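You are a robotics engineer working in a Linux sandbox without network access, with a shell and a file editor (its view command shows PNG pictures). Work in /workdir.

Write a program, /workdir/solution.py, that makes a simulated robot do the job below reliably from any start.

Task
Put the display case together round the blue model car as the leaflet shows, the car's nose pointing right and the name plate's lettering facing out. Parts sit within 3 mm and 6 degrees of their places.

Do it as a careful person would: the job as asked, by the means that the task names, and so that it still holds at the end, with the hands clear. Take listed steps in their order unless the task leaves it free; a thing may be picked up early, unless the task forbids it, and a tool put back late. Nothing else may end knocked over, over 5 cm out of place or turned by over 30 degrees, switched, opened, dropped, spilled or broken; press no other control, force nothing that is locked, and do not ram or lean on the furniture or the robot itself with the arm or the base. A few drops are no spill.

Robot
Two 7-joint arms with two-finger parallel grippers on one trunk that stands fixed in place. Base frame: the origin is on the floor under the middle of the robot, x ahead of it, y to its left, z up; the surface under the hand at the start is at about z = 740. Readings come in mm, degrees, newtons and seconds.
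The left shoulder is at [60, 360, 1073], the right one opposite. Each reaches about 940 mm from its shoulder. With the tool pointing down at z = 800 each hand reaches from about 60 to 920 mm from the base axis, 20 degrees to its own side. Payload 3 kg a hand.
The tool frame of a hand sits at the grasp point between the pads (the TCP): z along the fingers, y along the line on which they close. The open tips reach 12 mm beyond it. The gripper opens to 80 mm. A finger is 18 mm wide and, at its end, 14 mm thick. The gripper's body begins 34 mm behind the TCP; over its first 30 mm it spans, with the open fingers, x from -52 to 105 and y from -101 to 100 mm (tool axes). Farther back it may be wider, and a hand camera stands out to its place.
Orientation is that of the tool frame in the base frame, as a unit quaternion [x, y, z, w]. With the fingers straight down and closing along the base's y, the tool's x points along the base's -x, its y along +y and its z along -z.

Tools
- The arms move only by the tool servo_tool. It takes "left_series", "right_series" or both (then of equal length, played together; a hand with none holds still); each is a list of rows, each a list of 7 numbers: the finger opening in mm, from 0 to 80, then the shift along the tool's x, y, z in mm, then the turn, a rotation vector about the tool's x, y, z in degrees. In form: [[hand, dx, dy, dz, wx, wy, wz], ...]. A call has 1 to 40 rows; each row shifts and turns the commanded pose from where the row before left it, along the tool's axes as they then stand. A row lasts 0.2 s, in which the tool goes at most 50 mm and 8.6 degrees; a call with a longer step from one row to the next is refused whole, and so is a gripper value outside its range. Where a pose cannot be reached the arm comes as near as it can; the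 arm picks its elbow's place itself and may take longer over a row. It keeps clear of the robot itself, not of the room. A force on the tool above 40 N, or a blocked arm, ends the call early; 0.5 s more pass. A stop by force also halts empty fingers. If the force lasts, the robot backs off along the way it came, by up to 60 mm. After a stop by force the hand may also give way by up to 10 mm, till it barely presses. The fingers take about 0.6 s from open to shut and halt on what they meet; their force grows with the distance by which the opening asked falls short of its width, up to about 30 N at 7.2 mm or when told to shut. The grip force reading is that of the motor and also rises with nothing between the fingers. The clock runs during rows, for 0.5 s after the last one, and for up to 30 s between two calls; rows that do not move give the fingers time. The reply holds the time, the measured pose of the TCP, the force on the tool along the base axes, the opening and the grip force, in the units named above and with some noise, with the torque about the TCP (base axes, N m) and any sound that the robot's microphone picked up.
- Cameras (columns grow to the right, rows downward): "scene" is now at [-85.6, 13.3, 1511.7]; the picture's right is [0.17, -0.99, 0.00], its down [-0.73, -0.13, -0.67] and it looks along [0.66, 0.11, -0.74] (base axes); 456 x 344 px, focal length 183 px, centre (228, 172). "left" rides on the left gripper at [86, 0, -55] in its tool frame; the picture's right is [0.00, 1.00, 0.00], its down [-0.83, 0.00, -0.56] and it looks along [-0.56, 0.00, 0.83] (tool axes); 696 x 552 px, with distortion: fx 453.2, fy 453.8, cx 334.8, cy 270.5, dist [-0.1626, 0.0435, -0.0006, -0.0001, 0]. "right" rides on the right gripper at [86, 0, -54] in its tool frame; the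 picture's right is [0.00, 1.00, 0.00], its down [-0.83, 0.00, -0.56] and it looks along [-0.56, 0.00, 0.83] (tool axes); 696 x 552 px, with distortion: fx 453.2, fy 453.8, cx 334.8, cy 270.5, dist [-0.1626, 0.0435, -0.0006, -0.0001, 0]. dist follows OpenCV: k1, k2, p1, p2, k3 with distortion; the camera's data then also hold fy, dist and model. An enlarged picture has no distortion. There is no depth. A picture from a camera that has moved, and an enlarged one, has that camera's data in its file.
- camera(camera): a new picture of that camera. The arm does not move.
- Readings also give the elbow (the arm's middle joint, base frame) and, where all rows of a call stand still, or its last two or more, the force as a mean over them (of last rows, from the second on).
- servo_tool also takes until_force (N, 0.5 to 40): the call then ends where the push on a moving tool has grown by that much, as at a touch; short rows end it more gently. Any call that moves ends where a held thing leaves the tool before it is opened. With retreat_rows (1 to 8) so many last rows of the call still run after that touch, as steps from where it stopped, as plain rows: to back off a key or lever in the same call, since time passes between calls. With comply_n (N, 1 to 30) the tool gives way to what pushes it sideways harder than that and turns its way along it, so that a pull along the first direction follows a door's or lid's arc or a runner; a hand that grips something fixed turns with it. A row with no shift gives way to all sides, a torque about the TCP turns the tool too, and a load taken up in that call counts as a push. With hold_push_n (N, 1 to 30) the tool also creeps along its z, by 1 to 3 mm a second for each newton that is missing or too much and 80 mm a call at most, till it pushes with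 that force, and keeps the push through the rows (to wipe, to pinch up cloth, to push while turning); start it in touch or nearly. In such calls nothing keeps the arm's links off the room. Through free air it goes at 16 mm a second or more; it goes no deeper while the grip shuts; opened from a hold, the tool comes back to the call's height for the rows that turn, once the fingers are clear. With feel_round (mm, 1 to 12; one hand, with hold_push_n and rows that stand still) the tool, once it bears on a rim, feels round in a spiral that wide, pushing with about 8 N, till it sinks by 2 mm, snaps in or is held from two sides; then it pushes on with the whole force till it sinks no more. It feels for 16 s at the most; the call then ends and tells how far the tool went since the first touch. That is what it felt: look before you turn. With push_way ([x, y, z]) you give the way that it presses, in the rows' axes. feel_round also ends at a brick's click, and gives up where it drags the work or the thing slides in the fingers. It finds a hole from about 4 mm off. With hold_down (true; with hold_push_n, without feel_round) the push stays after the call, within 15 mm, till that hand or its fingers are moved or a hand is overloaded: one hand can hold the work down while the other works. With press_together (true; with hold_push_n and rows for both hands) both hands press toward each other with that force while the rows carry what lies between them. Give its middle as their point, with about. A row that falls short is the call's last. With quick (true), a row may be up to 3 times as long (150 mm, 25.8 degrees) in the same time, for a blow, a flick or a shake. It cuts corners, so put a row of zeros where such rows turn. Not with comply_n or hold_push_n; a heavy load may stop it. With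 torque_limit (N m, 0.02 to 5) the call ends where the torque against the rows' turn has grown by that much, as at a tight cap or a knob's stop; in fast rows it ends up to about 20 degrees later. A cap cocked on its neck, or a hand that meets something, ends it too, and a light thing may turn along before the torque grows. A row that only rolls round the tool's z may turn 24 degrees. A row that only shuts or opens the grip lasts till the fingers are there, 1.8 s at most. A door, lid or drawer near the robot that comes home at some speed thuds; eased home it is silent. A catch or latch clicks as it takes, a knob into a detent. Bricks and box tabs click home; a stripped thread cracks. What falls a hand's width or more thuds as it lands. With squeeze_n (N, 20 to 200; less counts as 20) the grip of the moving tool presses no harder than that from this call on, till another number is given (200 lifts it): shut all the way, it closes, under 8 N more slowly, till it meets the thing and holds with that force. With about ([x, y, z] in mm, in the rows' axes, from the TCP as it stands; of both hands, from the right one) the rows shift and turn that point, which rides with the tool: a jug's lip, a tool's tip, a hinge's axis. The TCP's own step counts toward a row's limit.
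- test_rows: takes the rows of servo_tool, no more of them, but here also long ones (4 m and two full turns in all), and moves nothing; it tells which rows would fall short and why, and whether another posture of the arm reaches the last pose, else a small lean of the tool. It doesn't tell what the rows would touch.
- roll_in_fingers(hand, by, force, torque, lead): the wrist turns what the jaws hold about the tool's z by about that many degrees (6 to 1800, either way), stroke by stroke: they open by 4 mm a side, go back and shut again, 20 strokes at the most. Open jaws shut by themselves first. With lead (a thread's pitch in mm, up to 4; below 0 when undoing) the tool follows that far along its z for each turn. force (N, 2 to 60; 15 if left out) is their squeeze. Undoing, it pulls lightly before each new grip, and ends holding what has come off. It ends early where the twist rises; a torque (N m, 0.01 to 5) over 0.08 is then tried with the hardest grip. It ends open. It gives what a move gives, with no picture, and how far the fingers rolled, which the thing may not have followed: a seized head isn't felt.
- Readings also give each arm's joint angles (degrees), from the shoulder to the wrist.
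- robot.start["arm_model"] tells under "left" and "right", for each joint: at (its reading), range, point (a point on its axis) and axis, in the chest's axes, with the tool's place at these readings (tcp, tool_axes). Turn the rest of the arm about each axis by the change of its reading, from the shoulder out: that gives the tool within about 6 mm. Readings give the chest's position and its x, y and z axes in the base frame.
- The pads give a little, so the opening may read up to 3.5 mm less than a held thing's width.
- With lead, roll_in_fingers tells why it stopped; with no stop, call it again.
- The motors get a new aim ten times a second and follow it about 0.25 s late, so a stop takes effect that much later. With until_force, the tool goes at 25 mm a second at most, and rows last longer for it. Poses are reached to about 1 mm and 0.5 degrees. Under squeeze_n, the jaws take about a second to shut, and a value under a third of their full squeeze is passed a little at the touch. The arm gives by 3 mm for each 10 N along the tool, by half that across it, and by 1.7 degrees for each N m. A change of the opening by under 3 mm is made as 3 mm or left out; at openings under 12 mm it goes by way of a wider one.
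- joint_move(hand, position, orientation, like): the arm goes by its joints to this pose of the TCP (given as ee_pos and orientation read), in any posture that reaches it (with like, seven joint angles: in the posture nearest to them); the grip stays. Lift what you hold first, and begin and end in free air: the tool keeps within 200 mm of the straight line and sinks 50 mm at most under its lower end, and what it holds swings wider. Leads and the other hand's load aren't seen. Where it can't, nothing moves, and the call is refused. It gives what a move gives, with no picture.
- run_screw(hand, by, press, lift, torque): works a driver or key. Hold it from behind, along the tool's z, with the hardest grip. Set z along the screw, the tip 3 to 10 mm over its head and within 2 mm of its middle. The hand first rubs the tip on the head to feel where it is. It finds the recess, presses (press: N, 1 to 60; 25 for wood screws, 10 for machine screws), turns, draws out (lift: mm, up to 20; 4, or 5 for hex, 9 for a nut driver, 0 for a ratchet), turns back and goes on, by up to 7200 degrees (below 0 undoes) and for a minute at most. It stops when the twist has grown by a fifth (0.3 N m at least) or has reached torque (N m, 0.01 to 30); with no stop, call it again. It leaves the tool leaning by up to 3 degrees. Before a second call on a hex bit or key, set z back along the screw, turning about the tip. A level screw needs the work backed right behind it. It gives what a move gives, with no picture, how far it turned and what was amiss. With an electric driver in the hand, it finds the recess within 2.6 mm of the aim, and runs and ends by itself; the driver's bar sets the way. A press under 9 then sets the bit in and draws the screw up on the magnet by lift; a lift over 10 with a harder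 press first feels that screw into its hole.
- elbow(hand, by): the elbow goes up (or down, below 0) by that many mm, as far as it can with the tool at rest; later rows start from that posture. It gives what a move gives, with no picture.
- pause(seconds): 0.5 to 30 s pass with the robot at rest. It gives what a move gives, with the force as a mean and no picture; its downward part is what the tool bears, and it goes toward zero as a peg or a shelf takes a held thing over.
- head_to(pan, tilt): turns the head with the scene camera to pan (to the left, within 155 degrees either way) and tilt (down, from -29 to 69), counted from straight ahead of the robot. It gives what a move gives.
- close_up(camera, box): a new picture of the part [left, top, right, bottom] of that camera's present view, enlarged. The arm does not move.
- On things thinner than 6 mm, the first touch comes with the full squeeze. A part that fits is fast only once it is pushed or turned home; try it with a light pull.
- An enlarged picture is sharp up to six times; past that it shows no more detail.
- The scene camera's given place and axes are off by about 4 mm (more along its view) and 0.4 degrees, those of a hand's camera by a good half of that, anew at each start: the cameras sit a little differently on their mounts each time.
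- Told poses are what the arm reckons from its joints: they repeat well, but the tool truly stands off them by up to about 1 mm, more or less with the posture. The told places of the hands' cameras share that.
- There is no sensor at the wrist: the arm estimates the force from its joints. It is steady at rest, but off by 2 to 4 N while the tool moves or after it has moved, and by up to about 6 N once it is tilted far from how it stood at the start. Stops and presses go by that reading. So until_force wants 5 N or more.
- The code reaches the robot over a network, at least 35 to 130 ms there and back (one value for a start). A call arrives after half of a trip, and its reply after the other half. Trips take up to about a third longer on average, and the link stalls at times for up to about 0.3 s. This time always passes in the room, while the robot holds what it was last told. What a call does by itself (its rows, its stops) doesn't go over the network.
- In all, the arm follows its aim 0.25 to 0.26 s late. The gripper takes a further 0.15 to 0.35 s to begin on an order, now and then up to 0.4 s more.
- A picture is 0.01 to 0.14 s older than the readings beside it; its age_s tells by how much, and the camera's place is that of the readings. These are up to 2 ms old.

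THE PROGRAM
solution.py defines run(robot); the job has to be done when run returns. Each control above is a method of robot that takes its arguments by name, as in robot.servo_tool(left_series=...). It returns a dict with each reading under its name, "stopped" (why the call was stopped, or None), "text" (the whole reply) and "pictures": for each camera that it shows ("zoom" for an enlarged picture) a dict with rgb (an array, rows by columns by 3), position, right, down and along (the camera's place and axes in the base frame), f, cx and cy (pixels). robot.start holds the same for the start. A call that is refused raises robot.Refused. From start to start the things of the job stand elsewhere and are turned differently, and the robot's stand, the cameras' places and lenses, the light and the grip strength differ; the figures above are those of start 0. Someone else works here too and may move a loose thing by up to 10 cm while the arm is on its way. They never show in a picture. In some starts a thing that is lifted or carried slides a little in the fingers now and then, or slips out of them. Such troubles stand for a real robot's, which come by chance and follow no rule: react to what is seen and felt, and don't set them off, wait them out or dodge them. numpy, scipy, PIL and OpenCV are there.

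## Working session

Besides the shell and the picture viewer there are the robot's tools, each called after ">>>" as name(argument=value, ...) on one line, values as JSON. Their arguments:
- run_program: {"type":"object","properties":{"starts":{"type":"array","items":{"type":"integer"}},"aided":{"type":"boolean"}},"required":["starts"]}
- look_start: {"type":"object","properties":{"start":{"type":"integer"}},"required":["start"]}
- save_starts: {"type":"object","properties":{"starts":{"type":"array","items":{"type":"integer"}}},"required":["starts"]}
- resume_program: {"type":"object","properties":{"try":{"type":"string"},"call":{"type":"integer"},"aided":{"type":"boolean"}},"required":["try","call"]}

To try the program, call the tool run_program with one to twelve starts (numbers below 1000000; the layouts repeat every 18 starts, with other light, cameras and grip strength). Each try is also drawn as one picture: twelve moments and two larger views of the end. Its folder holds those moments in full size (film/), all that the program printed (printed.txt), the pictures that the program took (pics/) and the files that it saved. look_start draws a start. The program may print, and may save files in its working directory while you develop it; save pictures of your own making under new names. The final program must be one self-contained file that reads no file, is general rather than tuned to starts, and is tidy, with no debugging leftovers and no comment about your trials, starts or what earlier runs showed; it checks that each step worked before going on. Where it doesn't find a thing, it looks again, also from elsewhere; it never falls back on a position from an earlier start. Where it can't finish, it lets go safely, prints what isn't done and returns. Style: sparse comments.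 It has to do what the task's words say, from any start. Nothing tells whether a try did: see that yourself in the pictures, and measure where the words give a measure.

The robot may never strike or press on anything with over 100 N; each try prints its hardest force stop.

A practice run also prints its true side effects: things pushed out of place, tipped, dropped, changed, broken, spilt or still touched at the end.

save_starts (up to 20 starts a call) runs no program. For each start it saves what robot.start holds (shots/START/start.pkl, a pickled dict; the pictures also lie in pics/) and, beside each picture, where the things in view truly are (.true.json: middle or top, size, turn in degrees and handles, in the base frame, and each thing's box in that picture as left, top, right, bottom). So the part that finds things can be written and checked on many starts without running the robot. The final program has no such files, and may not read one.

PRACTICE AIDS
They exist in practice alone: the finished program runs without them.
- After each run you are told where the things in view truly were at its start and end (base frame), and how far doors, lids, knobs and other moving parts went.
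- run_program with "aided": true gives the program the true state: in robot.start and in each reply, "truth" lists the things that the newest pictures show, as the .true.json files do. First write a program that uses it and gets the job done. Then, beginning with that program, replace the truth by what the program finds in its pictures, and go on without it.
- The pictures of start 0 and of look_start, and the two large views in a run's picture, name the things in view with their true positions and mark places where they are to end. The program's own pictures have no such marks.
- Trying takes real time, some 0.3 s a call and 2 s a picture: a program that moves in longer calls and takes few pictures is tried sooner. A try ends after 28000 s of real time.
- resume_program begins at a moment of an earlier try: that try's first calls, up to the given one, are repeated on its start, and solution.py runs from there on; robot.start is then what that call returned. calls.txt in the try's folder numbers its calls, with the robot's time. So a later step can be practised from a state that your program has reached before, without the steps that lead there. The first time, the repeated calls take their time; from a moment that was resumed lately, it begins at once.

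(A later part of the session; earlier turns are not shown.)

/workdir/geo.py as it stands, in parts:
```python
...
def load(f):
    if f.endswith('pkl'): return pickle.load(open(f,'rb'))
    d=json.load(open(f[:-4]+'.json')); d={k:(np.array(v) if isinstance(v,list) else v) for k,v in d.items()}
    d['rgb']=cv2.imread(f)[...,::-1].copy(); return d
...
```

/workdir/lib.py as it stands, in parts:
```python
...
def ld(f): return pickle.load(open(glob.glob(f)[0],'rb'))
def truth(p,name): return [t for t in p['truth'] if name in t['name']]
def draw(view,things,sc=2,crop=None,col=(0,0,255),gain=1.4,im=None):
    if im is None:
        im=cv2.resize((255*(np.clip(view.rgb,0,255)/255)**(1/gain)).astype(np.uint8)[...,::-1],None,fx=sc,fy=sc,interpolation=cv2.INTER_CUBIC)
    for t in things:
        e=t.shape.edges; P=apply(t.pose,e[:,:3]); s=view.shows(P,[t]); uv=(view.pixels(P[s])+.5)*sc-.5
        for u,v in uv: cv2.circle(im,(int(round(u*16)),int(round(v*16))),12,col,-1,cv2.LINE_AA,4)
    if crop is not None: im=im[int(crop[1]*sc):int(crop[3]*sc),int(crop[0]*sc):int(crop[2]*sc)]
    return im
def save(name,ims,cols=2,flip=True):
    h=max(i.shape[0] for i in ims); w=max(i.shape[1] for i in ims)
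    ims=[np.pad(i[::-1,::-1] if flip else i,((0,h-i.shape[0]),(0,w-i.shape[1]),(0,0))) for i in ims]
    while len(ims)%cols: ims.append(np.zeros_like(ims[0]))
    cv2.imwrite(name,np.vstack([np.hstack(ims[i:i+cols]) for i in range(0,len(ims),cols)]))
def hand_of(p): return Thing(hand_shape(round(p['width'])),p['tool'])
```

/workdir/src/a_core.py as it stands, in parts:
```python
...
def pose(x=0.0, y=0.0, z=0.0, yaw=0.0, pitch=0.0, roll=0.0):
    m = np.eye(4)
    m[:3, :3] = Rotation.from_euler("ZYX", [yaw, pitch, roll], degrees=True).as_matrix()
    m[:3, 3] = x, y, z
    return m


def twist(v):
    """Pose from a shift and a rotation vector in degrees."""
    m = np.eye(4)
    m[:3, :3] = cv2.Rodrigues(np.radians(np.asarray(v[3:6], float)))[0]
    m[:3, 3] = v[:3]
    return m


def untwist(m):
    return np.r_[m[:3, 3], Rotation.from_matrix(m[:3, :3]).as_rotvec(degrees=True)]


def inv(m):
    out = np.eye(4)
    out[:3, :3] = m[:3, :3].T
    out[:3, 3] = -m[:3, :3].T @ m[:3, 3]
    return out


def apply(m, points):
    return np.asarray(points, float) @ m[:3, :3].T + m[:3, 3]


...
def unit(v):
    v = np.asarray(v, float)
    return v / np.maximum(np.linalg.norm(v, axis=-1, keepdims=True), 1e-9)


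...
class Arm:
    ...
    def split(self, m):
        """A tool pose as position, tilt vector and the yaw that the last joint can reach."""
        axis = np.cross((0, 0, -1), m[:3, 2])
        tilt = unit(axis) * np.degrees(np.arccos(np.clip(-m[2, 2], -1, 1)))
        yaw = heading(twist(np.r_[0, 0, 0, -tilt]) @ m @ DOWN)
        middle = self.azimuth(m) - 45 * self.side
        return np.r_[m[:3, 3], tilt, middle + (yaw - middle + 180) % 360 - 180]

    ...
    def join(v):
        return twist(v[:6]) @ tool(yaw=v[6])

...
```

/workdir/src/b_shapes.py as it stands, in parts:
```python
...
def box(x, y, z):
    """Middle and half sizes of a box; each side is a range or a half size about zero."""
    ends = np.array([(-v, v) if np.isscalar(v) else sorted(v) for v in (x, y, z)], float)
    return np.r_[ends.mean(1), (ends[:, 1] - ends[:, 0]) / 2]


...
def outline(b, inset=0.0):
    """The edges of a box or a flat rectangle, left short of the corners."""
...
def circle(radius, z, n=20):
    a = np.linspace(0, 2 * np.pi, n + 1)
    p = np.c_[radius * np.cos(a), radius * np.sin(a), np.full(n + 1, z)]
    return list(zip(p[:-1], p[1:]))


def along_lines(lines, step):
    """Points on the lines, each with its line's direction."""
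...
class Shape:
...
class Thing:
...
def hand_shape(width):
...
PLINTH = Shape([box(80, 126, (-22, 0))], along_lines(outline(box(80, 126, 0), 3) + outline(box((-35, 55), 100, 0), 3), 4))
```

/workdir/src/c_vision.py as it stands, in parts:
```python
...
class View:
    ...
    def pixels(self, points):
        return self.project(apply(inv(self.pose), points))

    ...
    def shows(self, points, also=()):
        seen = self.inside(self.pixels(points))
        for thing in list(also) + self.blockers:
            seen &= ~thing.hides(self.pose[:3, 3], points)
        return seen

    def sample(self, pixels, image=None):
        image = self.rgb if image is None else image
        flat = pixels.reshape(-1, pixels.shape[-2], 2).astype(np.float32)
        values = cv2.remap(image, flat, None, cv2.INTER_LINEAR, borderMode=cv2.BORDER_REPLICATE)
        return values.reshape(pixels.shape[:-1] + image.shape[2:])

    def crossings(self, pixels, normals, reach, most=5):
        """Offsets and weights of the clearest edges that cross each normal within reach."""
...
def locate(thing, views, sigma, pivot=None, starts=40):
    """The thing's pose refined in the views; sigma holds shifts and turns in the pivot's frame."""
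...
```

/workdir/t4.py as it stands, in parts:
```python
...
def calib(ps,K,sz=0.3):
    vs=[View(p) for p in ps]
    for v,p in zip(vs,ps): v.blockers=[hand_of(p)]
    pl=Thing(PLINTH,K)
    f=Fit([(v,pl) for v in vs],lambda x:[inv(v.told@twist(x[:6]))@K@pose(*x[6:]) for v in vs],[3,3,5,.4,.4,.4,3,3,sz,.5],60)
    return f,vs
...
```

View /workdir/tmp/m.png

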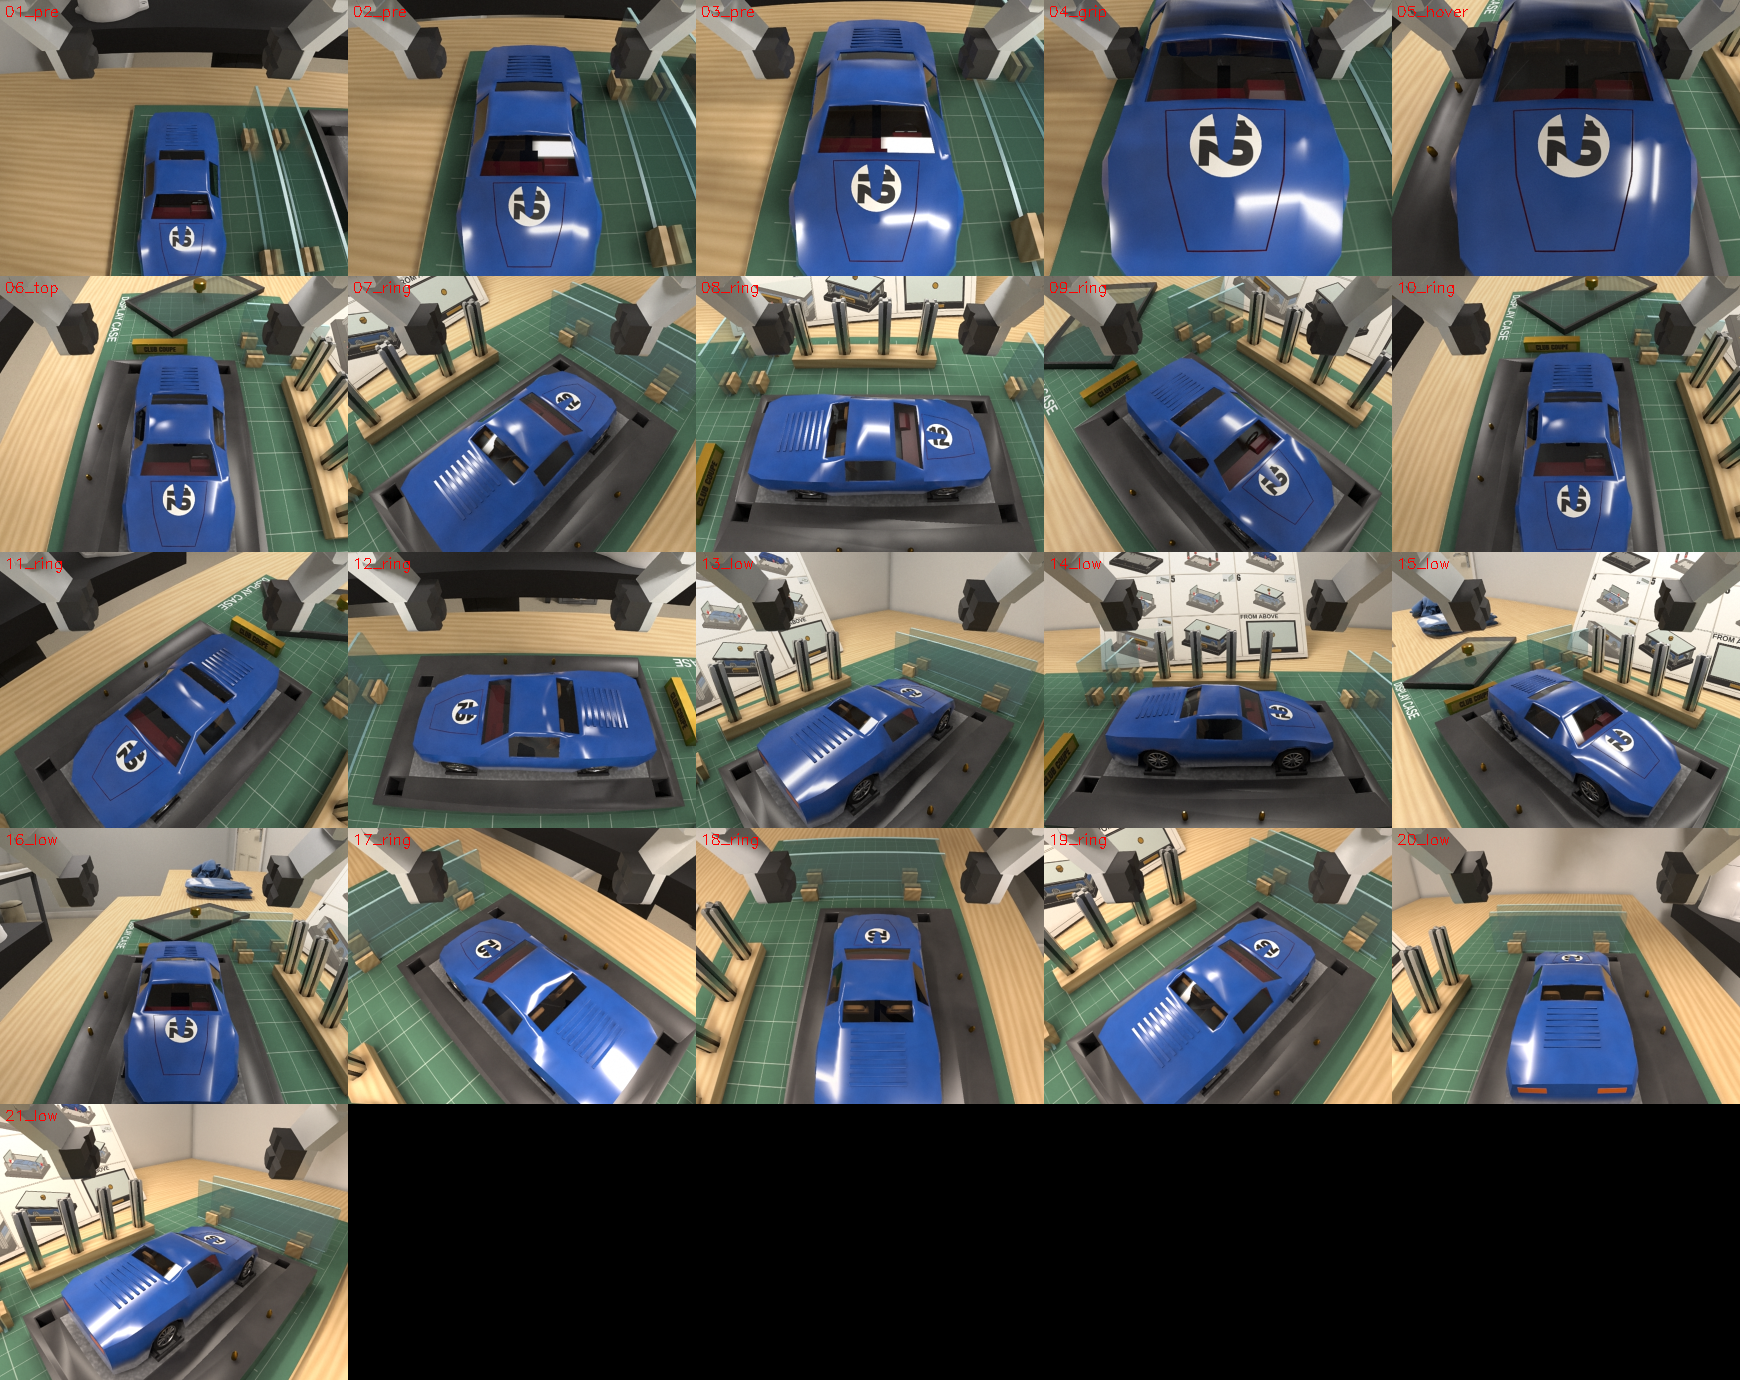

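```bash
cd /workdir; cat >> src/b_shapes.py <<'EOF'
PADS = Shape([box(1, 1, (-100, -99))], along_lines([np.array(line) * (1, s, 1) for s in (-1, 1) for line in (
    [(9.3, 48.9, -3.6), (9.3, 48.9, 8.3)], [(9.3, 41.5, 9.3), (9.3, 52, 9.3)], [(8, 49, -4.6), (-9, 48.9, -4.6)],
    [(-10, 41.5, -4.6), (-10, 48, -4.6)], [(9.3, 53.75, -3.6), (9.3, 53.75, 7.8)], [(-10, 40.4, -4), (-10, 40.4, 0.4)])], 0.7))
EOF
cat >> lib.py <<'EOF'
def mount_of(p):
    v=View(p); rel=inv(v.told)@p['tool']
    f=Fit([(v,Thing(PADS,p['tool']))],lambda x:[inv(twist(x))@rel],[2,2,4,.1,.1,.15]); return twist(f.x),f
def view_of(p,m):
    v=View(p,m); v.blockers=[Thing(hand_shape(round(w)),T) for T,w in p['arms'].values()] if 'arms' in p else []; return v
EOF
cat > t7.py <<'EOF'
from lib import *
for s in range(18):
    st=ld(f'shots/{s}/start.pkl'); out=[]
    for h in ('left','right'):
        p=dict(st['pictures'][h]); T=np.eye(4); T[:3,:3]=Rotation.from_quat(st[h+'_orientation']).as_matrix(); T[:3,3]=st[h+'_ee_pos']; p['tool']=T
        m,f=mount_of(p); out+=[f.x[:3],round(f.match,2)]
    print(s,*out)
EOF
python3 t7.py
cat > t8.py <<'EOF'
from lib import *
K=pose(507,115,772); C=K@pose(10,-.6,24,-90)
fs=sorted(glob.glob('runs/015_start0/*.pkl')); V={}
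mr=mount_of(ld(fs[7]))[0]; ml=mount_of(ld(fs[17]))[0]
for i,f in enumerate(fs[5:],6):
    p=ld(f); v=view_of(p,mr if i<17 else ml); v.blockers.append(Thing(Shape([box(94,41,(-24,10)),box((-60,30),34,24)]),C))
    g=locate(Thing(PLINTH,K),[v],[1.5,1.5,1.5,.2,.2,.2]); v.pose=K@inv(g.pose)@v.pose; v.blockers.pop(); V[i]=v
    print(i,g.x,round(g.match,2),g.count)
pickle.dump({i:v.__dict__|{'blockers':[]} for i,v in V.items()},open('tmp/carviews.pkl','wb'))
res=6
def ortho(v,f,a,b):
    A,B=np.meshgrid(np.arange(-a,a,1/res),np.arange(b[1],b[0],-1/res)); im=(255*(v.sample(v.pixels(apply(C,f(A,B))))/255)**.7).astype(np.uint8)[...,::-1].copy()
    for x in range(-90,91,10):
        cv2.putText(im,str(x),(int((x+a)*res)-8,10),0,.35,(0,255,255))
        for y in range(-40,41,10): cv2.circle(im,(int((x+a)*res),int((b[1]-y)*res)),1,(0,255,255),-1)
    return im
save('tmp/m.png',[ortho(V[8],lambda A,B:np.stack([A,B,0*A+15],-1),100,(-48,48)),ortho(V[14],lambda A,B:np.stack([A,0*A-35,B],-1),100,(-30,40))],1,False)
EOF
python3 t8.py
```

```text
0 [ 0.63 -0.58  1.2 ] 0.83 [-1.32 -0.23  2.11] 0.86
1 [0.27 1.26 5.19] 0.82 [0.26 0.65 3.79] 0.82
2 [ 2.82 -0.14 -4.43] 0.91 [1.8  0.08 7.04] 0.81
3 [-0.15  1.55 -4.63] 0.85 [-1.41  0.24  1.92] 0.82
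4 [ 0.11 -0.1   0.01] 0.84 [ 1.78 -0.92  0.46] 0.85
5 [ 0.6   0.84 -1.23] 0.85 [-1.74 -0.67  1.72] 0.83
6 [-0.15 -2.09  1.88] 0.84 [-0.3  -0.74  0.91] 0.83
7 [-0.06  0.79  2.33] 0.82 [-0.86  0.47  2.63] 0.84
8 [-2.3  -0.12 -0.58] 0.82 [1.45 1.18 0.49] 0.81
9 [ 2.44 -2.83  6.47] 0.75 [ 0.49 -1.85  3.73] 0.82
10 [ 0.26 -1.18 -1.65] 0.85 [-0.02 -0.64 -1.14] 0.83
11 [-0.72  0.22  4.61] 0.83 [ 0.49  1.94 -0.2 ] 0.83
12 [0.98 0.59 2.18] 0.82 [-0.15  0.36  8.17] 0.78
13 [-0.75  1.05 -1.04] 0.87 [ 1.   -2.05 -1.06] 0.89
14 [0.76 0.2  4.72] 0.86 [-1.35 -0.12 -1.2 ] 0.85
15 [ 2.51 -1.45 -2.57] 0.87 [ 2.02 -0.62  4.17] 0.82
16 [-0.93  0.45  0.35] 0.84 [ 2.32  0.72 -1.3 ] 0.86
17 [-1.26 -0.41  5.07] 0.79 [-0.45  0.92  1.15] 0.82
6 [ 0.31  0.77 -0.22 -0.04 -0.08  0.06] 0.77 117
7 [-1.11  0.31 -0.2  -0.08  0.03  0.06] 0.7 167
8 [-0.02  0.5  -0.45 -0.04  0.02  0.06] 0.77 155
9 [ 0.46  1.43 -0.32 -0.04 -0.03  0.05] 0.79 165
10 [ 0.13  0.94 -0.24 -0.02 -0.1   0.04] 0.78 115
11 [-0.8   2.91 -0.17  0.05 -0.02  0.02] 0.63 201
12 [-1.45  2.5  -0.3   0.07 -0.08  0.03] 0.77 249
13 [-0.66  0.1   0.45 -0.06  0.02  0.04] 0.8 136
14 [ 0.56  0.67  0.23 -0.02  0.03  0.04] 0.85 128
15 [ 0.85  2.06  0.14 -0.09 -0.01  0.04] 0.83 135
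16 [ 1.02  0.69  1.31 -0.12 -0.02  0.1 ] 0.76 118
17 [ 0.27 -0.99  0.24 -0.03 -0.04  0.1 ] 0.85 176
18 [ 0.58 -0.52  0.25 -0.05 -0.01  0.12] 0.74 117
19 [ 0.9  -0.23  0.04 -0.03 -0.11  0.11] 0.69 168
20 [ 1.19  0.86  1.57  0.15  0.04 -0.04] 0.78 118
21 [ 0.69  0.54  0.65 -0.08  0.02  0.11] 0.8 142
```

View /workdir/tmp/m.png

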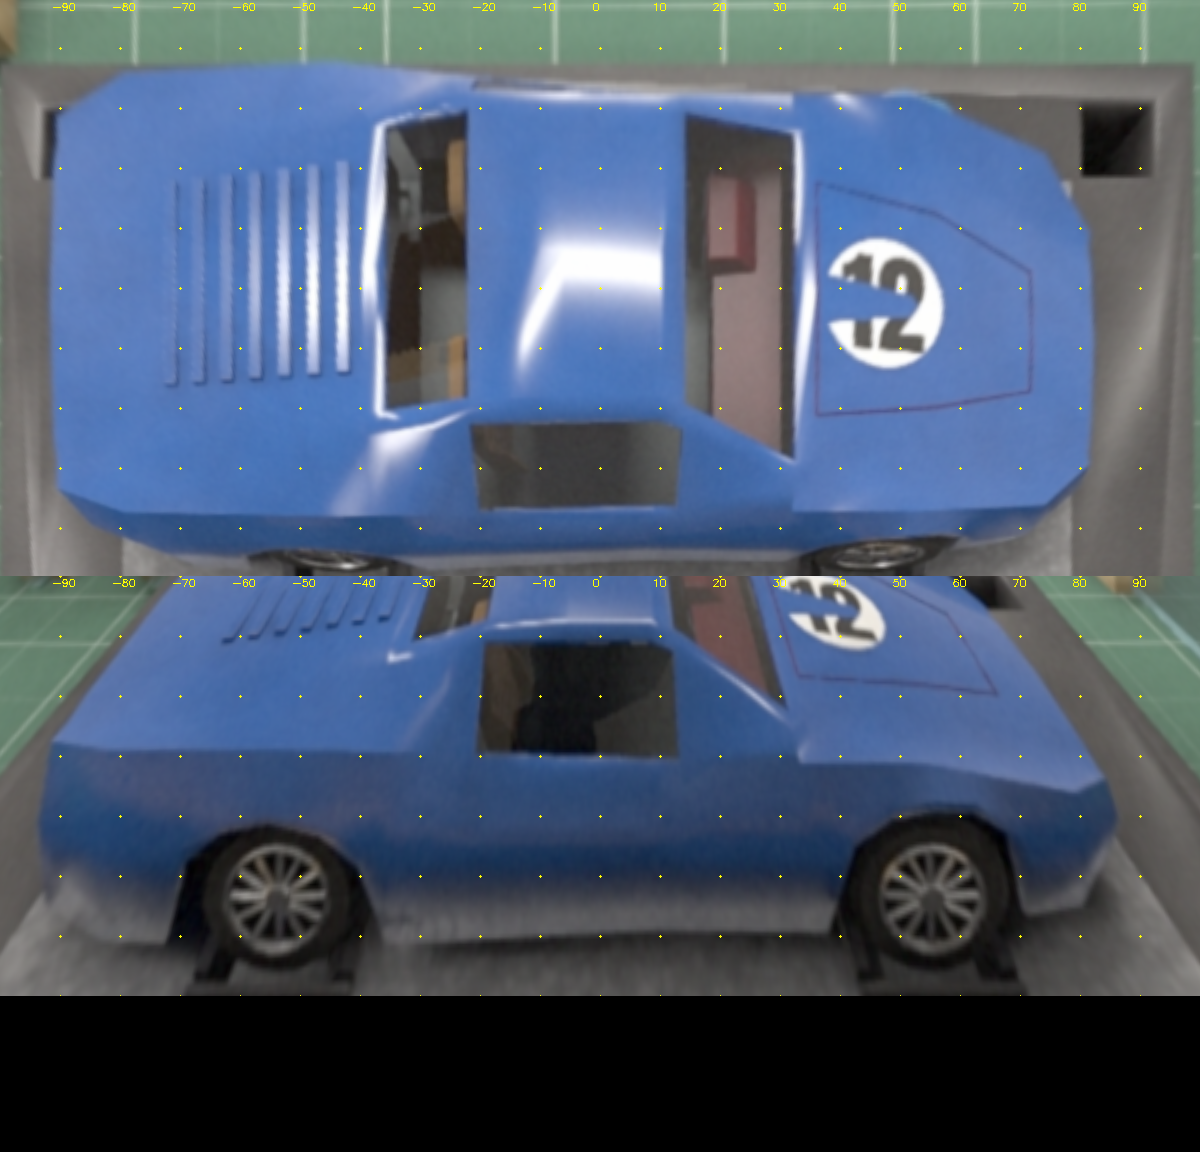

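```bash
cd /workdir; cat > t9.py <<'EOF'
from lib import *
from scipy.optimize import least_squares
K=pose(507,115,772); C=K@pose(10,-.6,24,-90)
V={}
for i,d in pickle.load(open('tmp/carviews.pkl','rb')).items():
    v=View.__new__(View); v.__dict__=d; V[i]=v
    p=ld(f'runs/015_start0/{i:02d}_*.pkl'); v.blockers=[hand_of(p)]
e8=apply(inv(C),V[8].pose[:3,3]); e14=apply(inv(C),V[14].pose[:3,3])
def top(px,py): return np.array([px/6-100,48-py/6,15.])
def side(px,py): return np.array([px/6-100,-35,40-(py-576)/6])
def tri(rs):
    A=np.zeros((3,3));b=np.zeros(3)
    for o,p in rs:
        d=unit(p-o); M=np.eye(3)-np.outer(d,d); A+=M;b+=M@o
    return np.linalg.solve(A,b)
mir=np.array([1,-1,1]); dy=np.array([0,1,0])
def sym(far,near): return tri([(e8-dy,top(*far)-dy),((e8-dy)*mir,(top(*near)-dy)*mir)])
def two(a,b): return (tri([(e8,top(*a)),(e14,side(*b))])-dy)*mir
P=dict(w0=sym((685,114),(685,405)),w1=sym((793,134),(793,457)),r0=sym((466,114),(466,397)),r1=sym((386,127),(386,409)),
 s0=two((471,424),(484,641)),s1=two((680,422),(674,642)),s2=two((677,503),(678,757)),s3=two((481,508),(479,752)),
 n0=sym((1088,232),(1088,465)),n1=sym((1047,155),(1048,503)),n2=two((935,508),(940,765)),n3=two((795,510),(801,761)),t0=sym((57,115),(58,485)),t1=sym((127,72),(125,512)),t2=two((380,515),(392,750)),
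 b0=sym((817,183),(817,414)),b1=sym((938,214),(935,407)),b2=sym((1031,272),(1031,390)))
for k in ('w0','w1','r0','r1','n0','t0'): P[k+'c']=P[k]*(1,0,1)
names=list(P); free=[(k,j) for k in names for j in range(3) if not(k.endswith('c') and j==1)]
segs=[('w0c','w0'),('w0','w1'),('w1','w1c'),('r0c','r0'),('r0','r1'),('r1','r1c'),('s0','s1'),('s1','s2'),('s2','s3'),('s3','s0'),('n0c','n0'),('n0','n1'),('n1','n2'),('n2','n3'),('t0c','t0'),('t0','t1'),('t1','t2')]
core=Shape([box((-85,30),32,(-18,7)),box((30,80),28,(-18,-2)),box((-20,12),22,(7,20)),box((-70,-40),22,(7,12))])
def unpack(z):
    Q={k:np.zeros(3) for k in names}
    for (k,j),x in zip(free,z): Q[k][j]=x
    return Q,z[len(free):]
def model(z):
    Q,e=unpack(z); t=np.linspace(.12,.88,7)[:,None]; pts=[];d=[];ids=[]
    for i,(a,b) in enumerate(segs):
        for m in (1,mir): pts.append((Q[a]*(1-t)+Q[b]*t)*m); d.append(np.tile(unit(Q[b]-Q[a])*m,(7,1))); ids+=[i]*7
    a=np.radians(np.linspace(-140,140,24)); M=pose(e[2],0,e[3],0,e[4]); pts.append(apply(M,np.c_[e[5]*np.cos(a),e[5]*np.sin(a),0*a])); d.append(np.c_[-np.sin(a),np.cos(a),0*a]@M[:3,:3].T); ids+=[len(segs)]*24
    return np.vstack(pts),np.vstack(d),np.array(ids),C@pose(0,e[0],0,e[1])
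z=np.r_[[P[k][j] for k,j in free],1,0,53,6,8,11.5]; z0=z.copy()
print({k:v.round(1).tolist() for k,v in P.items()})
for reach in (8,6,4,3,2,2):
    pts,d,ids,M=model(z); tg=[]
    for v in V.values():
        W=apply(M,pts); s=v.shows(W,[Thing(core,M)]); uv=v.pixels(W[s]); n=unit(v.pixels(apply(M,(pts+d)[s]))-uv)[:,::-1]*(1,-1)
        off,wt=v.crossings(uv,n,reach,3); k=(wt*np.exp(-.5*(off/reach)**2)).argmax(1)[:,None]; off=np.take_along_axis(off,k,1); wt=np.take_along_axis(wt,k,1)[:,0]
        tg.append((v,s,uv+off*n,n,wt))
    def F(z):
        pts,d,ids,M=model(z); W=apply(M,pts)
        return np.concatenate([((v.pixels(W[s])-t)*n).sum(1)*wt for v,s,t,n,wt in tg]+[(z-z0)*.3])
    z=least_squares(F,z,loss='cauchy',f_scale=.7).x
r=F(z)[:-len(z)]; I=np.concatenate([ids[s] for v,s,*_ in tg]); Wt=np.concatenate([t[4] for t in tg])
for i,sg in enumerate(segs+['disc']): print(sg,(I==i).sum(),(Wt*np.exp(-.5*(r/np.maximum(Wt,1e-3)/.8)**2))[I==i].mean().round(2),end='; ')
Q,e=unpack(z); print(); print({k:v.round(1).tolist() for k,v in Q.items()},e)
pts,d,ids,M=model(z); core.edges=np.c_[pts,d]
save('tmp/m.png',[draw(V[i],[Thing(core,M)],1.1) for i in (7,9,12,16)],2)
EOF
python3 t9.py
```

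```text
{'w0': [13.6, 23.2, 21.1], 'w1': [33.0, 27.6, 11.0], 'r0': [-21.3, 22.4, 22.2], 'r1': [-34.7, 22.9, 18.9], 's0': [-20.6, 26.6, 22.0], 's1': [13.0, 26.0, 21.4], 's2': [13.3, 34.7, 8.7], 's3': [-20.2, 36.4, 11.0], 'n0': [93.5, 22.3, -6.8], 'n1': [82.1, 31.9, 0.3], 'n2': [57.7, 35.4, 8.1], 'n3': [33.6, 36.2, 9.3], 't0': [-93.7, 31.9, 9.7], 't1': [-80.5, 37.4, 12.1], 't2': [-35.5, 38.3, 13.3], 'b0': [37.4, 19.9, 10.1], 'b1': [59.4, 17.0, 6.4], 'b2': [79.4, 10.9, -0.4], 'w0c': [13.6, 0.0, 21.1], 'w1c': [33.0, 0.0, 11.0], 'r0c': [-21.3, 0.0, 22.2], 'r1c': [-34.7, 0.0, 18.9], 'n0c': [93.5, 0.0, -6.8], 't0c': [-93.7, 0.0, 9.7]}
('w0c', 'w0') 224 0.77; ('w0', 'w1') 224 0.81; ('w1', 'w1c') 224 0.69; ('r0c', 'r0') 224 0.68; ('r0', 'r1') 224 0.74; ('r1', 'r1c') 224 0.76; ('s0', 's1') 224 0.79; ('s1', 's2') 223 0.42; ('s2', 's3') 216 0.66; ('s3', 's0') 224 0.66; ('n0c', 'n0') 180 0.88; ('n0', 'n1') 182 0.8; ('n1', 'n2') 224 0.66; ('n2', 'n3') 224 0.68; ('t0c', 't0') 203 0.71; ('t0', 't1') 189 0.73; ('t1', 't2') 223 0.71; disc 384 0.79; 
{'w0': [13.4, 23.0, 21.8], 'w1': [33.3, 28.1, 10.9], 'r0': [-21.0, 22.6, 23.0], 'r1': [-34.8, 23.1, 19.2], 's0': [-20.8, 26.5, 22.5], 's1': [13.1, 25.8, 21.8], 's2': [13.1, 35.1, 9.0], 's3': [-20.6, 36.6, 11.8], 'n0': [93.6, 22.1, -6.7], 'n1': [81.5, 32.2, 0.5], 'n2': [54.0, 36.1, 9.1], 'n3': [33.6, 36.2, 9.2], 't0': [-94.1, 32.3, 9.4], 't1': [-80.7, 37.4, 12.5], 't2': [-35.6, 38.5, 13.5], 'b0': [37.4, 19.9, 10.1], 'b1': [59.4, 17.0, 6.4], 'b2': [79.4, 10.9, -0.4], 'w0c': [13.5, 0.0, 22.8], 'w1c': [33.3, 0.0, 11.7], 'r0c': [-21.0, 0.0, 24.0], 'r1c': [-34.7, 0.0, 20.3], 'n0c': [93.8, 0.0, -5.5], 't0c': [-94.1, 0.0, 11.6]} [ 0.89  0.01 49.2   9.    9.   11.03]
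```

View /workdir/tmp/m.png

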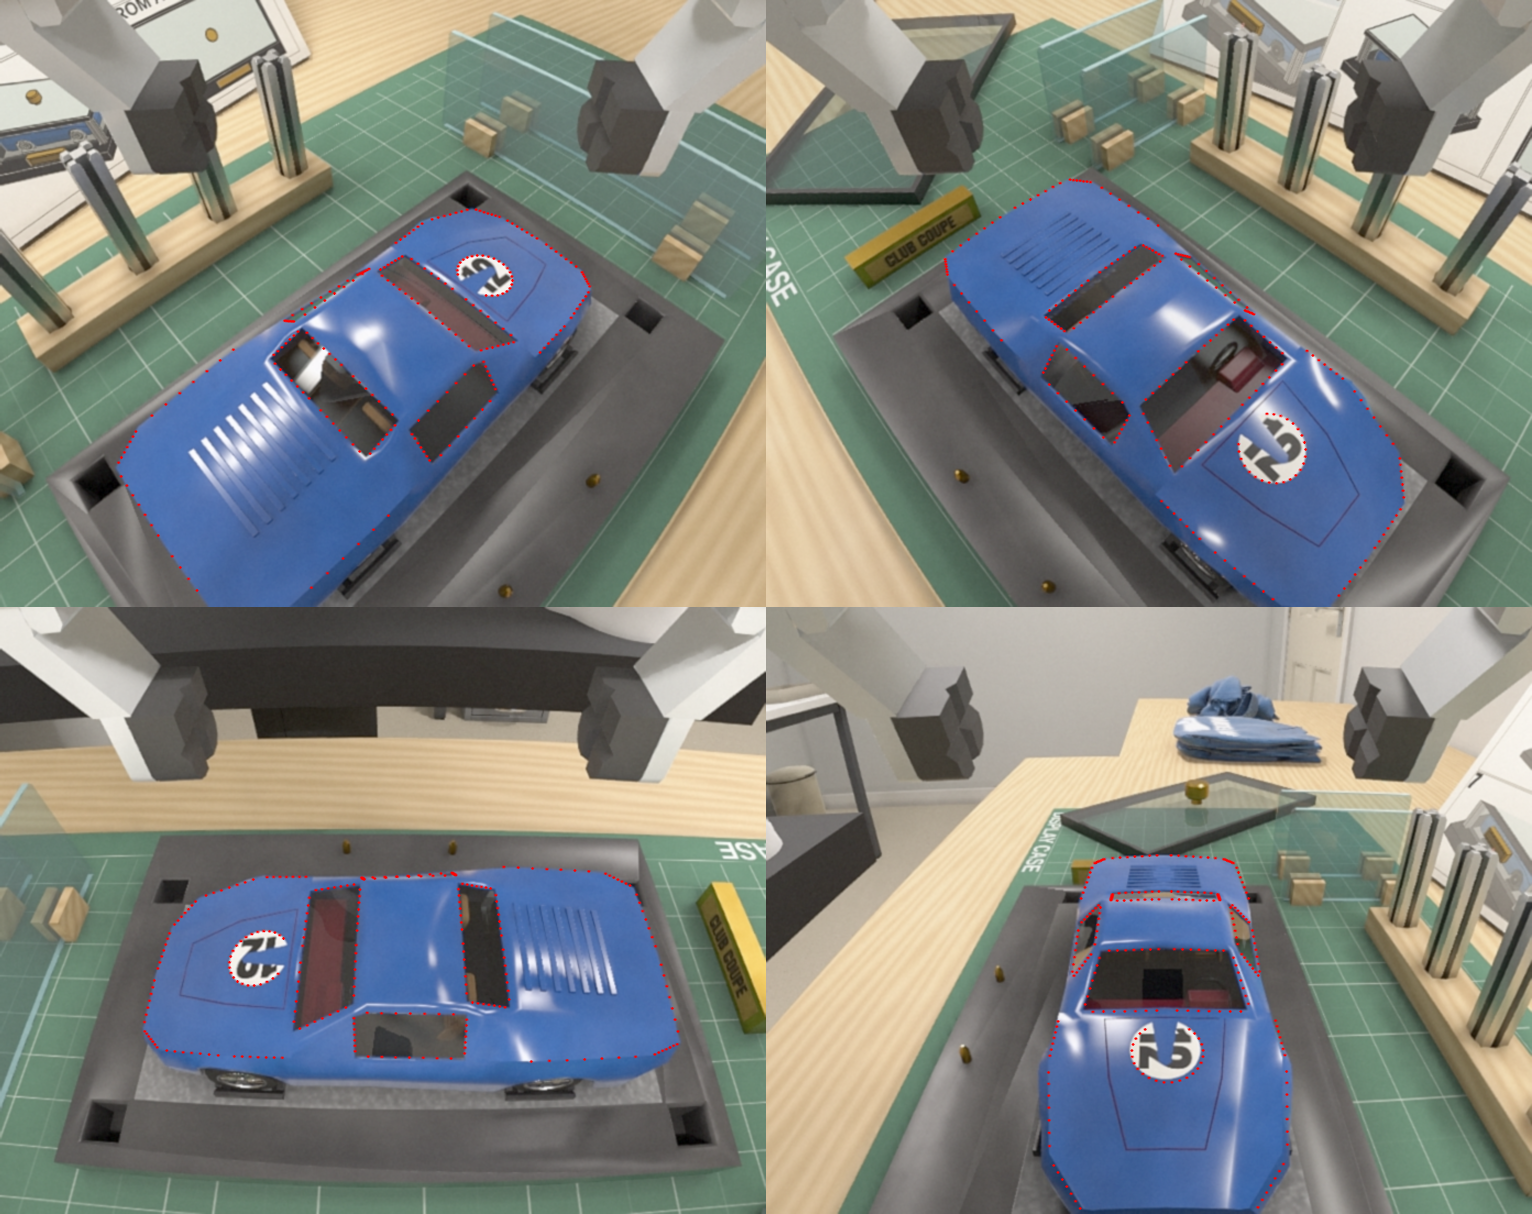

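```bash
cd /workdir; cat > refine.py <<'EOF'
from lib import *
from scipy.optimize import least_squares
_m={}
def mounts(run,s):
    if (run,s) not in _m:
        _m[run,s]={h:mount_of(ld(f'runs/{run}_start{s}/*_cal{h[0]}.pkl'))[0] for h in ('left','right')}
    return _m[run,s]
def vw(f):
    p=ld(f); run,s=f.split('/')[1].split('_start'); h=min(p['arms'],key=lambda h:np.linalg.norm(p['arms'][h][0][:3,3]-p['position']))
    return view_of(p,mounts(run,int(s))[h]),p
def refine(groups,q0,core,obs,sig,n=8,qs=.3):
    """groups(q)->{name:lines}; obs=[(views,pose)]"""
    def model(q):
        P=[];ids=[]
        for k,(name,L) in enumerate(groups(q).items()):
            L=np.array(L,float); t=np.linspace(.1,.9,n if len(L)<13 else 2)[:,None,None]; p=(L[:,0]*(1-t)+L[:,1]*t).reshape(-1,3); P.append(np.c_[p,np.tile(unit(L[:,1]-L[:,0]),(len(t),1))]); ids+=[k]*len(p)
        return np.vstack(P),np.array(ids)
    q=np.array(q0,float); e,ids=model(q); core.edges=e
    poses=[locate(Thing(core,m),vs,sig).pose for vs,m in obs]; nq=len(q)
    for reach in (4,3,2,2):
        e,ids=model(q); tg=[]
        for k,(vs,_) in enumerate(obs):
            for v in vs:
                M=poses[k]; W=apply(M,e[:,:3]); s=v.shows(W,[Thing(core,M)])
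                if s.sum()<3: continue
                uv=v.pixels(W[s]); nn=unit(v.pixels(apply(M,(e[:,:3]+e[:,3:])[s]))-uv)[:,::-1]*(1,-1)
                off,wt=v.crossings(uv,nn,reach,3); j=(wt*np.exp(-.5*(off/reach)**2)).argmax(1)[:,None]; off=np.take_along_axis(off,j,1); wt=np.take_along_axis(wt,j,1)[:,0]
                tg.append((k,v,s,uv+off*nn,nn,wt))
        def F(z):
            e,_=model(z[:nq]); D=z[nq:].reshape(-1,6); Ms=[m@twist(d) for m,d in zip(poses,D)]
            pri=np.concatenate([untwist(inv(o[1])@M)/np.array(sig) for o,M in zip(obs,Ms)])
            return np.concatenate([((v.pixels(apply(Ms[k],e[s,:3]))-t)*nn).sum(1)*wt for k,v,s,t,nn,wt in tg]+[(z[:nq]-q0)*qs,pri])
        R=least_squares(F,np.r_[q,np.zeros(6*len(obs))],loss='cauchy',f_scale=.7,max_nfev=8); z=R.x; q=z[:nq]; poses=[m@twist(d) for m,d in zip(poses,z[nq:].reshape(-1,6))]
    I=np.concatenate([ids[t[2]] for t in tg]); Wt=np.concatenate([t[5] for t in tg]); r=R.fun[:len(I)]
    print('q',q)
    print('; '.join(f"{name} {(I==i).sum()} {(Wt*np.exp(-.5*(r/np.maximum(Wt,1e-3)/.8)**2))[I==i].mean():.2f}" for i,name in enumerate(groups(q)) if (I==i).any()))
    core.edges=model(q)[0]
    return q,poses
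def tpose(t): return pose(*t['centre'],t['yaw'])
EOF
cat > t10.py <<'EOF'
from refine import *
ims=[]
# lid
obs=[]
for s in (1,5,16):
    vs=[vw(f) for f in sorted(glob.glob(f'runs/011_start{s}/*_lid.pkl'))]; obs.append(([v for v,p in vs],tpose(truth(vs[0][1],'lid')[0])))
def G(q):
    a,b,w,zt,zb,r1,z1,r2,z2=q
    return dict(to=outline(box(a,b,(zt,zt))),ti=outline(box(a-w,b-w,(zt,zt))),bo=outline(box(a,b,(zb,zb))),bi=outline(box(a-w,b-w,(zb,zb))),k1=circle(r1,z1),k2=circle(r2,z2))
core=Shape([box(121,(61.5,65),(-16.5,-6.5)),box(121,(-61.5,-65),(-16.5,-6.5)),box((117.5,121),65,(-16.5,-6.5)),box((-117.5,-121),65,(-16.5,-6.5)),box(8,8,(2,15))])
q,P=refine(G,[121.5,65.5,4,-6.5,-16.5,10,16.5,12,14.5],core,obs,[2,2,2,3,3,1]); print([untwist(inv(o[1])@m) for o,m in zip(obs,P)])
ims.append(draw(obs[0][0][2],[Thing(core,P[0])],1.2))
# plate
obs=[]
for s in (1,5,7,12):
    vs=[vw(f) for f in sorted(glob.glob(f'runs/011_start{s}/*_plate.pkl'))]; obs.append(([v for v,p in vs],tpose(truth(vs[0][1],'plate')[0])))
def G(q):
    a,b,c=q; return dict(top=outline(box(a,b,(c,c))),bot=outline(box(a,b,(-c,-c))),v=[((i*a,j*b,-c),(i*a,j*b,c)) for i,j in SIGNS])
core=Shape([box(38,6,9)])
q,P=refine(G,[38,6,9],core,obs,[2,2,2,.5,.5,1]); print([untwist(inv(o[1])@m) for o,m in zip(obs,P)])
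# panes
for name,tag,L in (('long','cal',106.5),('short','cal',50.5)):
    obs=[]
    for s in (1,5,7,12):
        for f in sorted(glob.glob(f'runs/011_start{s}/*_cal?.pkl')+glob.glob(f'runs/011_start{s}/*_over?.pkl')):
            v,p=vw(f); c=truth(p,'plinth')
            if not c: continue
            K=pose(*c[0]['centre'][:2],772); g=locate(Thing(PLINTH,K),[v],[1.5,1.5,1.5,.15,.15,.15]); v.pose=K@inv(g.pose)@v.pose
            if g.count<60: continue
            obs.append((s,v,K))
    O=[]
    for s in (1,5,7,12):
        K=[k for t,v,k in obs if t==s][0]; O.append(([v for t,v,k in obs if t==s],K@(pose(33,-175,12) if name=='long' else pose(145,145,12))))
    def G(q):
        a,b,zt,zb,e,e2=q
        return dict(top=[((-a,j*b,zt),(a,j*b,zt)) for j in(-1,1)],tend=[((j*a,-b,zt),(j*a,b,zt)) for j in(-1,1)],bot=[((-a,j*b,zb),(a,j*b,zb)) for j in(-1,1)],bend=[((j*e2,-b,zb),(j*e2,b,zb)) for j in(-1,1)],ends=[((i*e,j*1.5,-28),(i*e,j*1.5,28)) for i,j in SIGNS])
    core=Shape([box(L,1.5,34)],clear=True)
    q,P=refine(G,[L-1.5,1.5,34,-33.4,L,L-1.5],core,O,[.3,.3,.2,.2,.1,.1]); print([untwist(inv(o[1])@m) for o,m in zip(O,P)])
ims.append(draw(O[0][0][2],[Thing(core,P[0])],3.6,(440,180,672,364)))
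save('tmp/m.png',ims,2)
EOF
python3 t10.py
```

```text
q [121.25  65.33   3.83  -5.54 -14.03   9.97  16.56  11.96  14.43]
to 227 0.69; ti 233 0.66; bo 26 0.54; bi 205 0.53; k1 360 0.61; k2 360 0.66
[array([-1.23,  0.53,  0.9 , -0.27, -0.09, -0.39]), array([ 0.  , -1.17,  0.55,  0.8 ,  4.07,  0.01]), array([ 0.25,  0.35, -0.47, -3.2 , -2.26, -0.13])]
q [37.77  5.99  8.92]
top 384 0.71; bot 120 0.79; v 253 0.51
[array([-0.27, -1.09,  1.2 ,  0.2 , -0.07,  0.34]), array([ 0.9 , -0.39, -0.11,  0.07,  0.01, -0.3 ]), array([-0.76,  1.61,  1.12, -0.11, -0.04,  0.23]), array([ 0.19, -0.21,  0.99, -0.08,  0.32, -0.62])]
q [104.81   1.73  33.87 -33.41 106.59 104.66]
top 272 0.93; tend 224 0.32; bot 382 0.56; bend 320 0.45; ends 619 0.17
[array([ 0.08,  0.22, -0.03, -0.02,  0.02, -0.02]), array([ 0.19,  0.22,  0.07,  0.01, -0.02, -0.01]), array([ 0.12,  0.25, -0.1 ,  0.  ,  0.02,  0.04]), array([ 0.01,  0.16,  0.04,  0.01, -0.11, -0.02])]
q [ 48.86   1.72  33.77 -33.7   50.72  48.55]
top 207 0.86; tend 288 0.44; bot 381 0.33; bend 401 0.15; ends 617 0.20
[array([ 0.19, -0.23, -0.12,  0.13, -0.01,  0.03]), array([ 0.03, -0.21, -0.04,  0.05, -0.03,  0.03]), array([ 0.14, -0.09,  0.05,  0.02, -0.01,  0.04]), array([-0.04, -0.43,  0.28,  0.1 ,  0.  ,  0.01])]
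```

View /workdir/tmp/m.png

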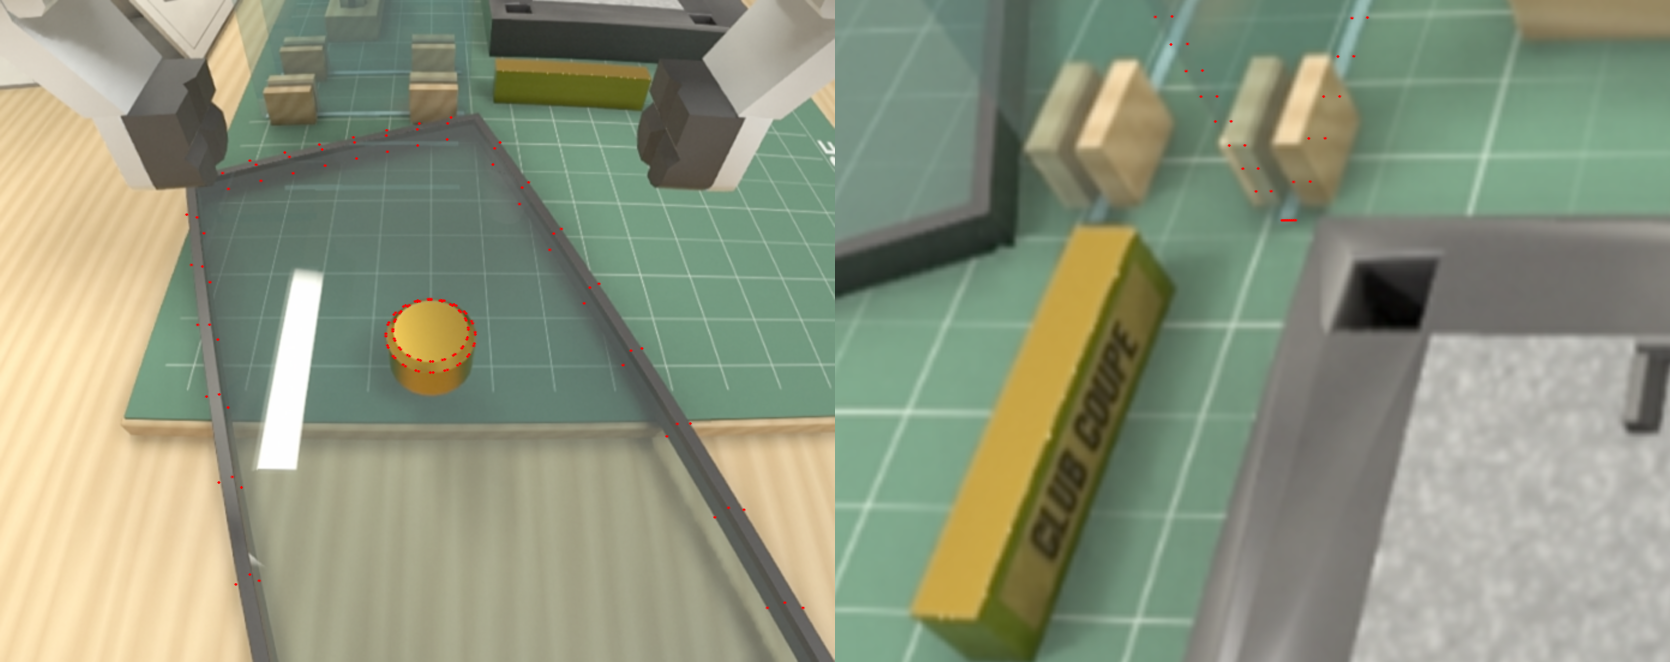

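```bash
cd /workdir; cat > t11.py <<'EOF'
from refine import *
obs=[];ims=[]
for s in (4,9,15):
    for tag in ('postpre','postdone'):
      for k,f in enumerate(sorted(glob.glob(f'runs/010_start{s}/*_{tag}.pkl'))[:2]):
        v,p=vw(f); K=pose(*truth(p,'plinth')[0]['centre'][:2],772) if truth(p,'plinth') else None
        t=min(truth(p,'post'),key=lambda t:np.linalg.norm(np.array(t['centre'][:2])-p['tool'][:2,3]))
        if t['tilt']>2: continue
        m=tpose(t); m[2,3]=793.5 if tag=='postpre' else 797.5
        v.blockers.append(Thing(Shape([box(500,500,(-100,0))]),pose(m[0,3],m[1,3],768 if tag=='postpre' else 772)))
        obs.append(([v],m))
def G(q):
    a,s,zt,c,h,k,zk=q
    bars=[box((i*s,i*a),(j*s,j*a),zt-h) for i,j in SIGNS]
    return dict(outer=[((i*a,j*a,-zt+h),(i*a,j*a,zt-h)) for i,j in SIGNS],slot=[((i*x,j*y,-zt+h),(i*x,j*y,zt-h)) for i,j in SIGNS for x,y in((a,s),(s,a))],
      top=sum([outline(box((i*(s+c),i*(a-c)),(j*(s+c),j*(a-c)),(zt,zt))) for i,j in SIGNS],[]),
      shoulder=sum([outline(box((i*s,i*a),(j*s,j*a),(zt-h,zt-h))) for i,j in SIGNS],[]),core=outline(box(k,k,(zk,zk))))
core=Shape([box((i*2,i*7),(j*2,j*7),41) for i,j in SIGNS]+[box(3,3,43)])
q,P=refine(G,[7,2,43.5,1.2,2.4,3,43.5],core,obs,[1.5,1.5,1,.3,.3,1]); print(np.array([untwist(inv(o[1])@m) for o,m in zip(obs,P)]).round(1))
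for k in (0,2,5):
    v=obs[k][0][0]; c=v.pixels(apply(P[k],[0,0,20])).astype(int); ims.append(draw(v,[Thing(core,P[k])],4,(c[0]-50,c[1]-110,c[0]+50,c[1]+70)))
save('tmp/m.png',ims,3)
EOF
python3 t11.py
```

```text
q [ 6.94  2.02 43.2   1.01  1.8   3.01 43.25]
outer 169 0.70; slot 175 0.83; top 384 0.36; shoulder 288 0.33; core 384 0.87
[[-0.1 -0.1 -0.7  0.1  0.1 -0. ]
 [-0.2 -0.1 -0.5  0.1  0.1  0.1]
 [-0.  -0.5 -0.1  0.1  0.1 -0.1]
 [-0.1 -0.8 -0.1  0.   0.1 -0.1]
 [-0.3 -0.  -0.   0.  -0.  -0. ]
 [-0.3  0.1  0.   0.   0.  -0.1]
 [-0.2  0.3 -0.4  0.   0.  -0.2]
 [-0.3  0.   0.2  0.   0.  -0.1]
 [-0.3 -0.1  0.1  0.   0.1 -0.2]
 [-0.1  0.1  0.6  0.   0.2 -0.2]
 [-0.3  0.3  0.2 -0.   0.1 -0.4]
 [-0.6  0.1  0.6 -0.   0.2  0.4]]
```

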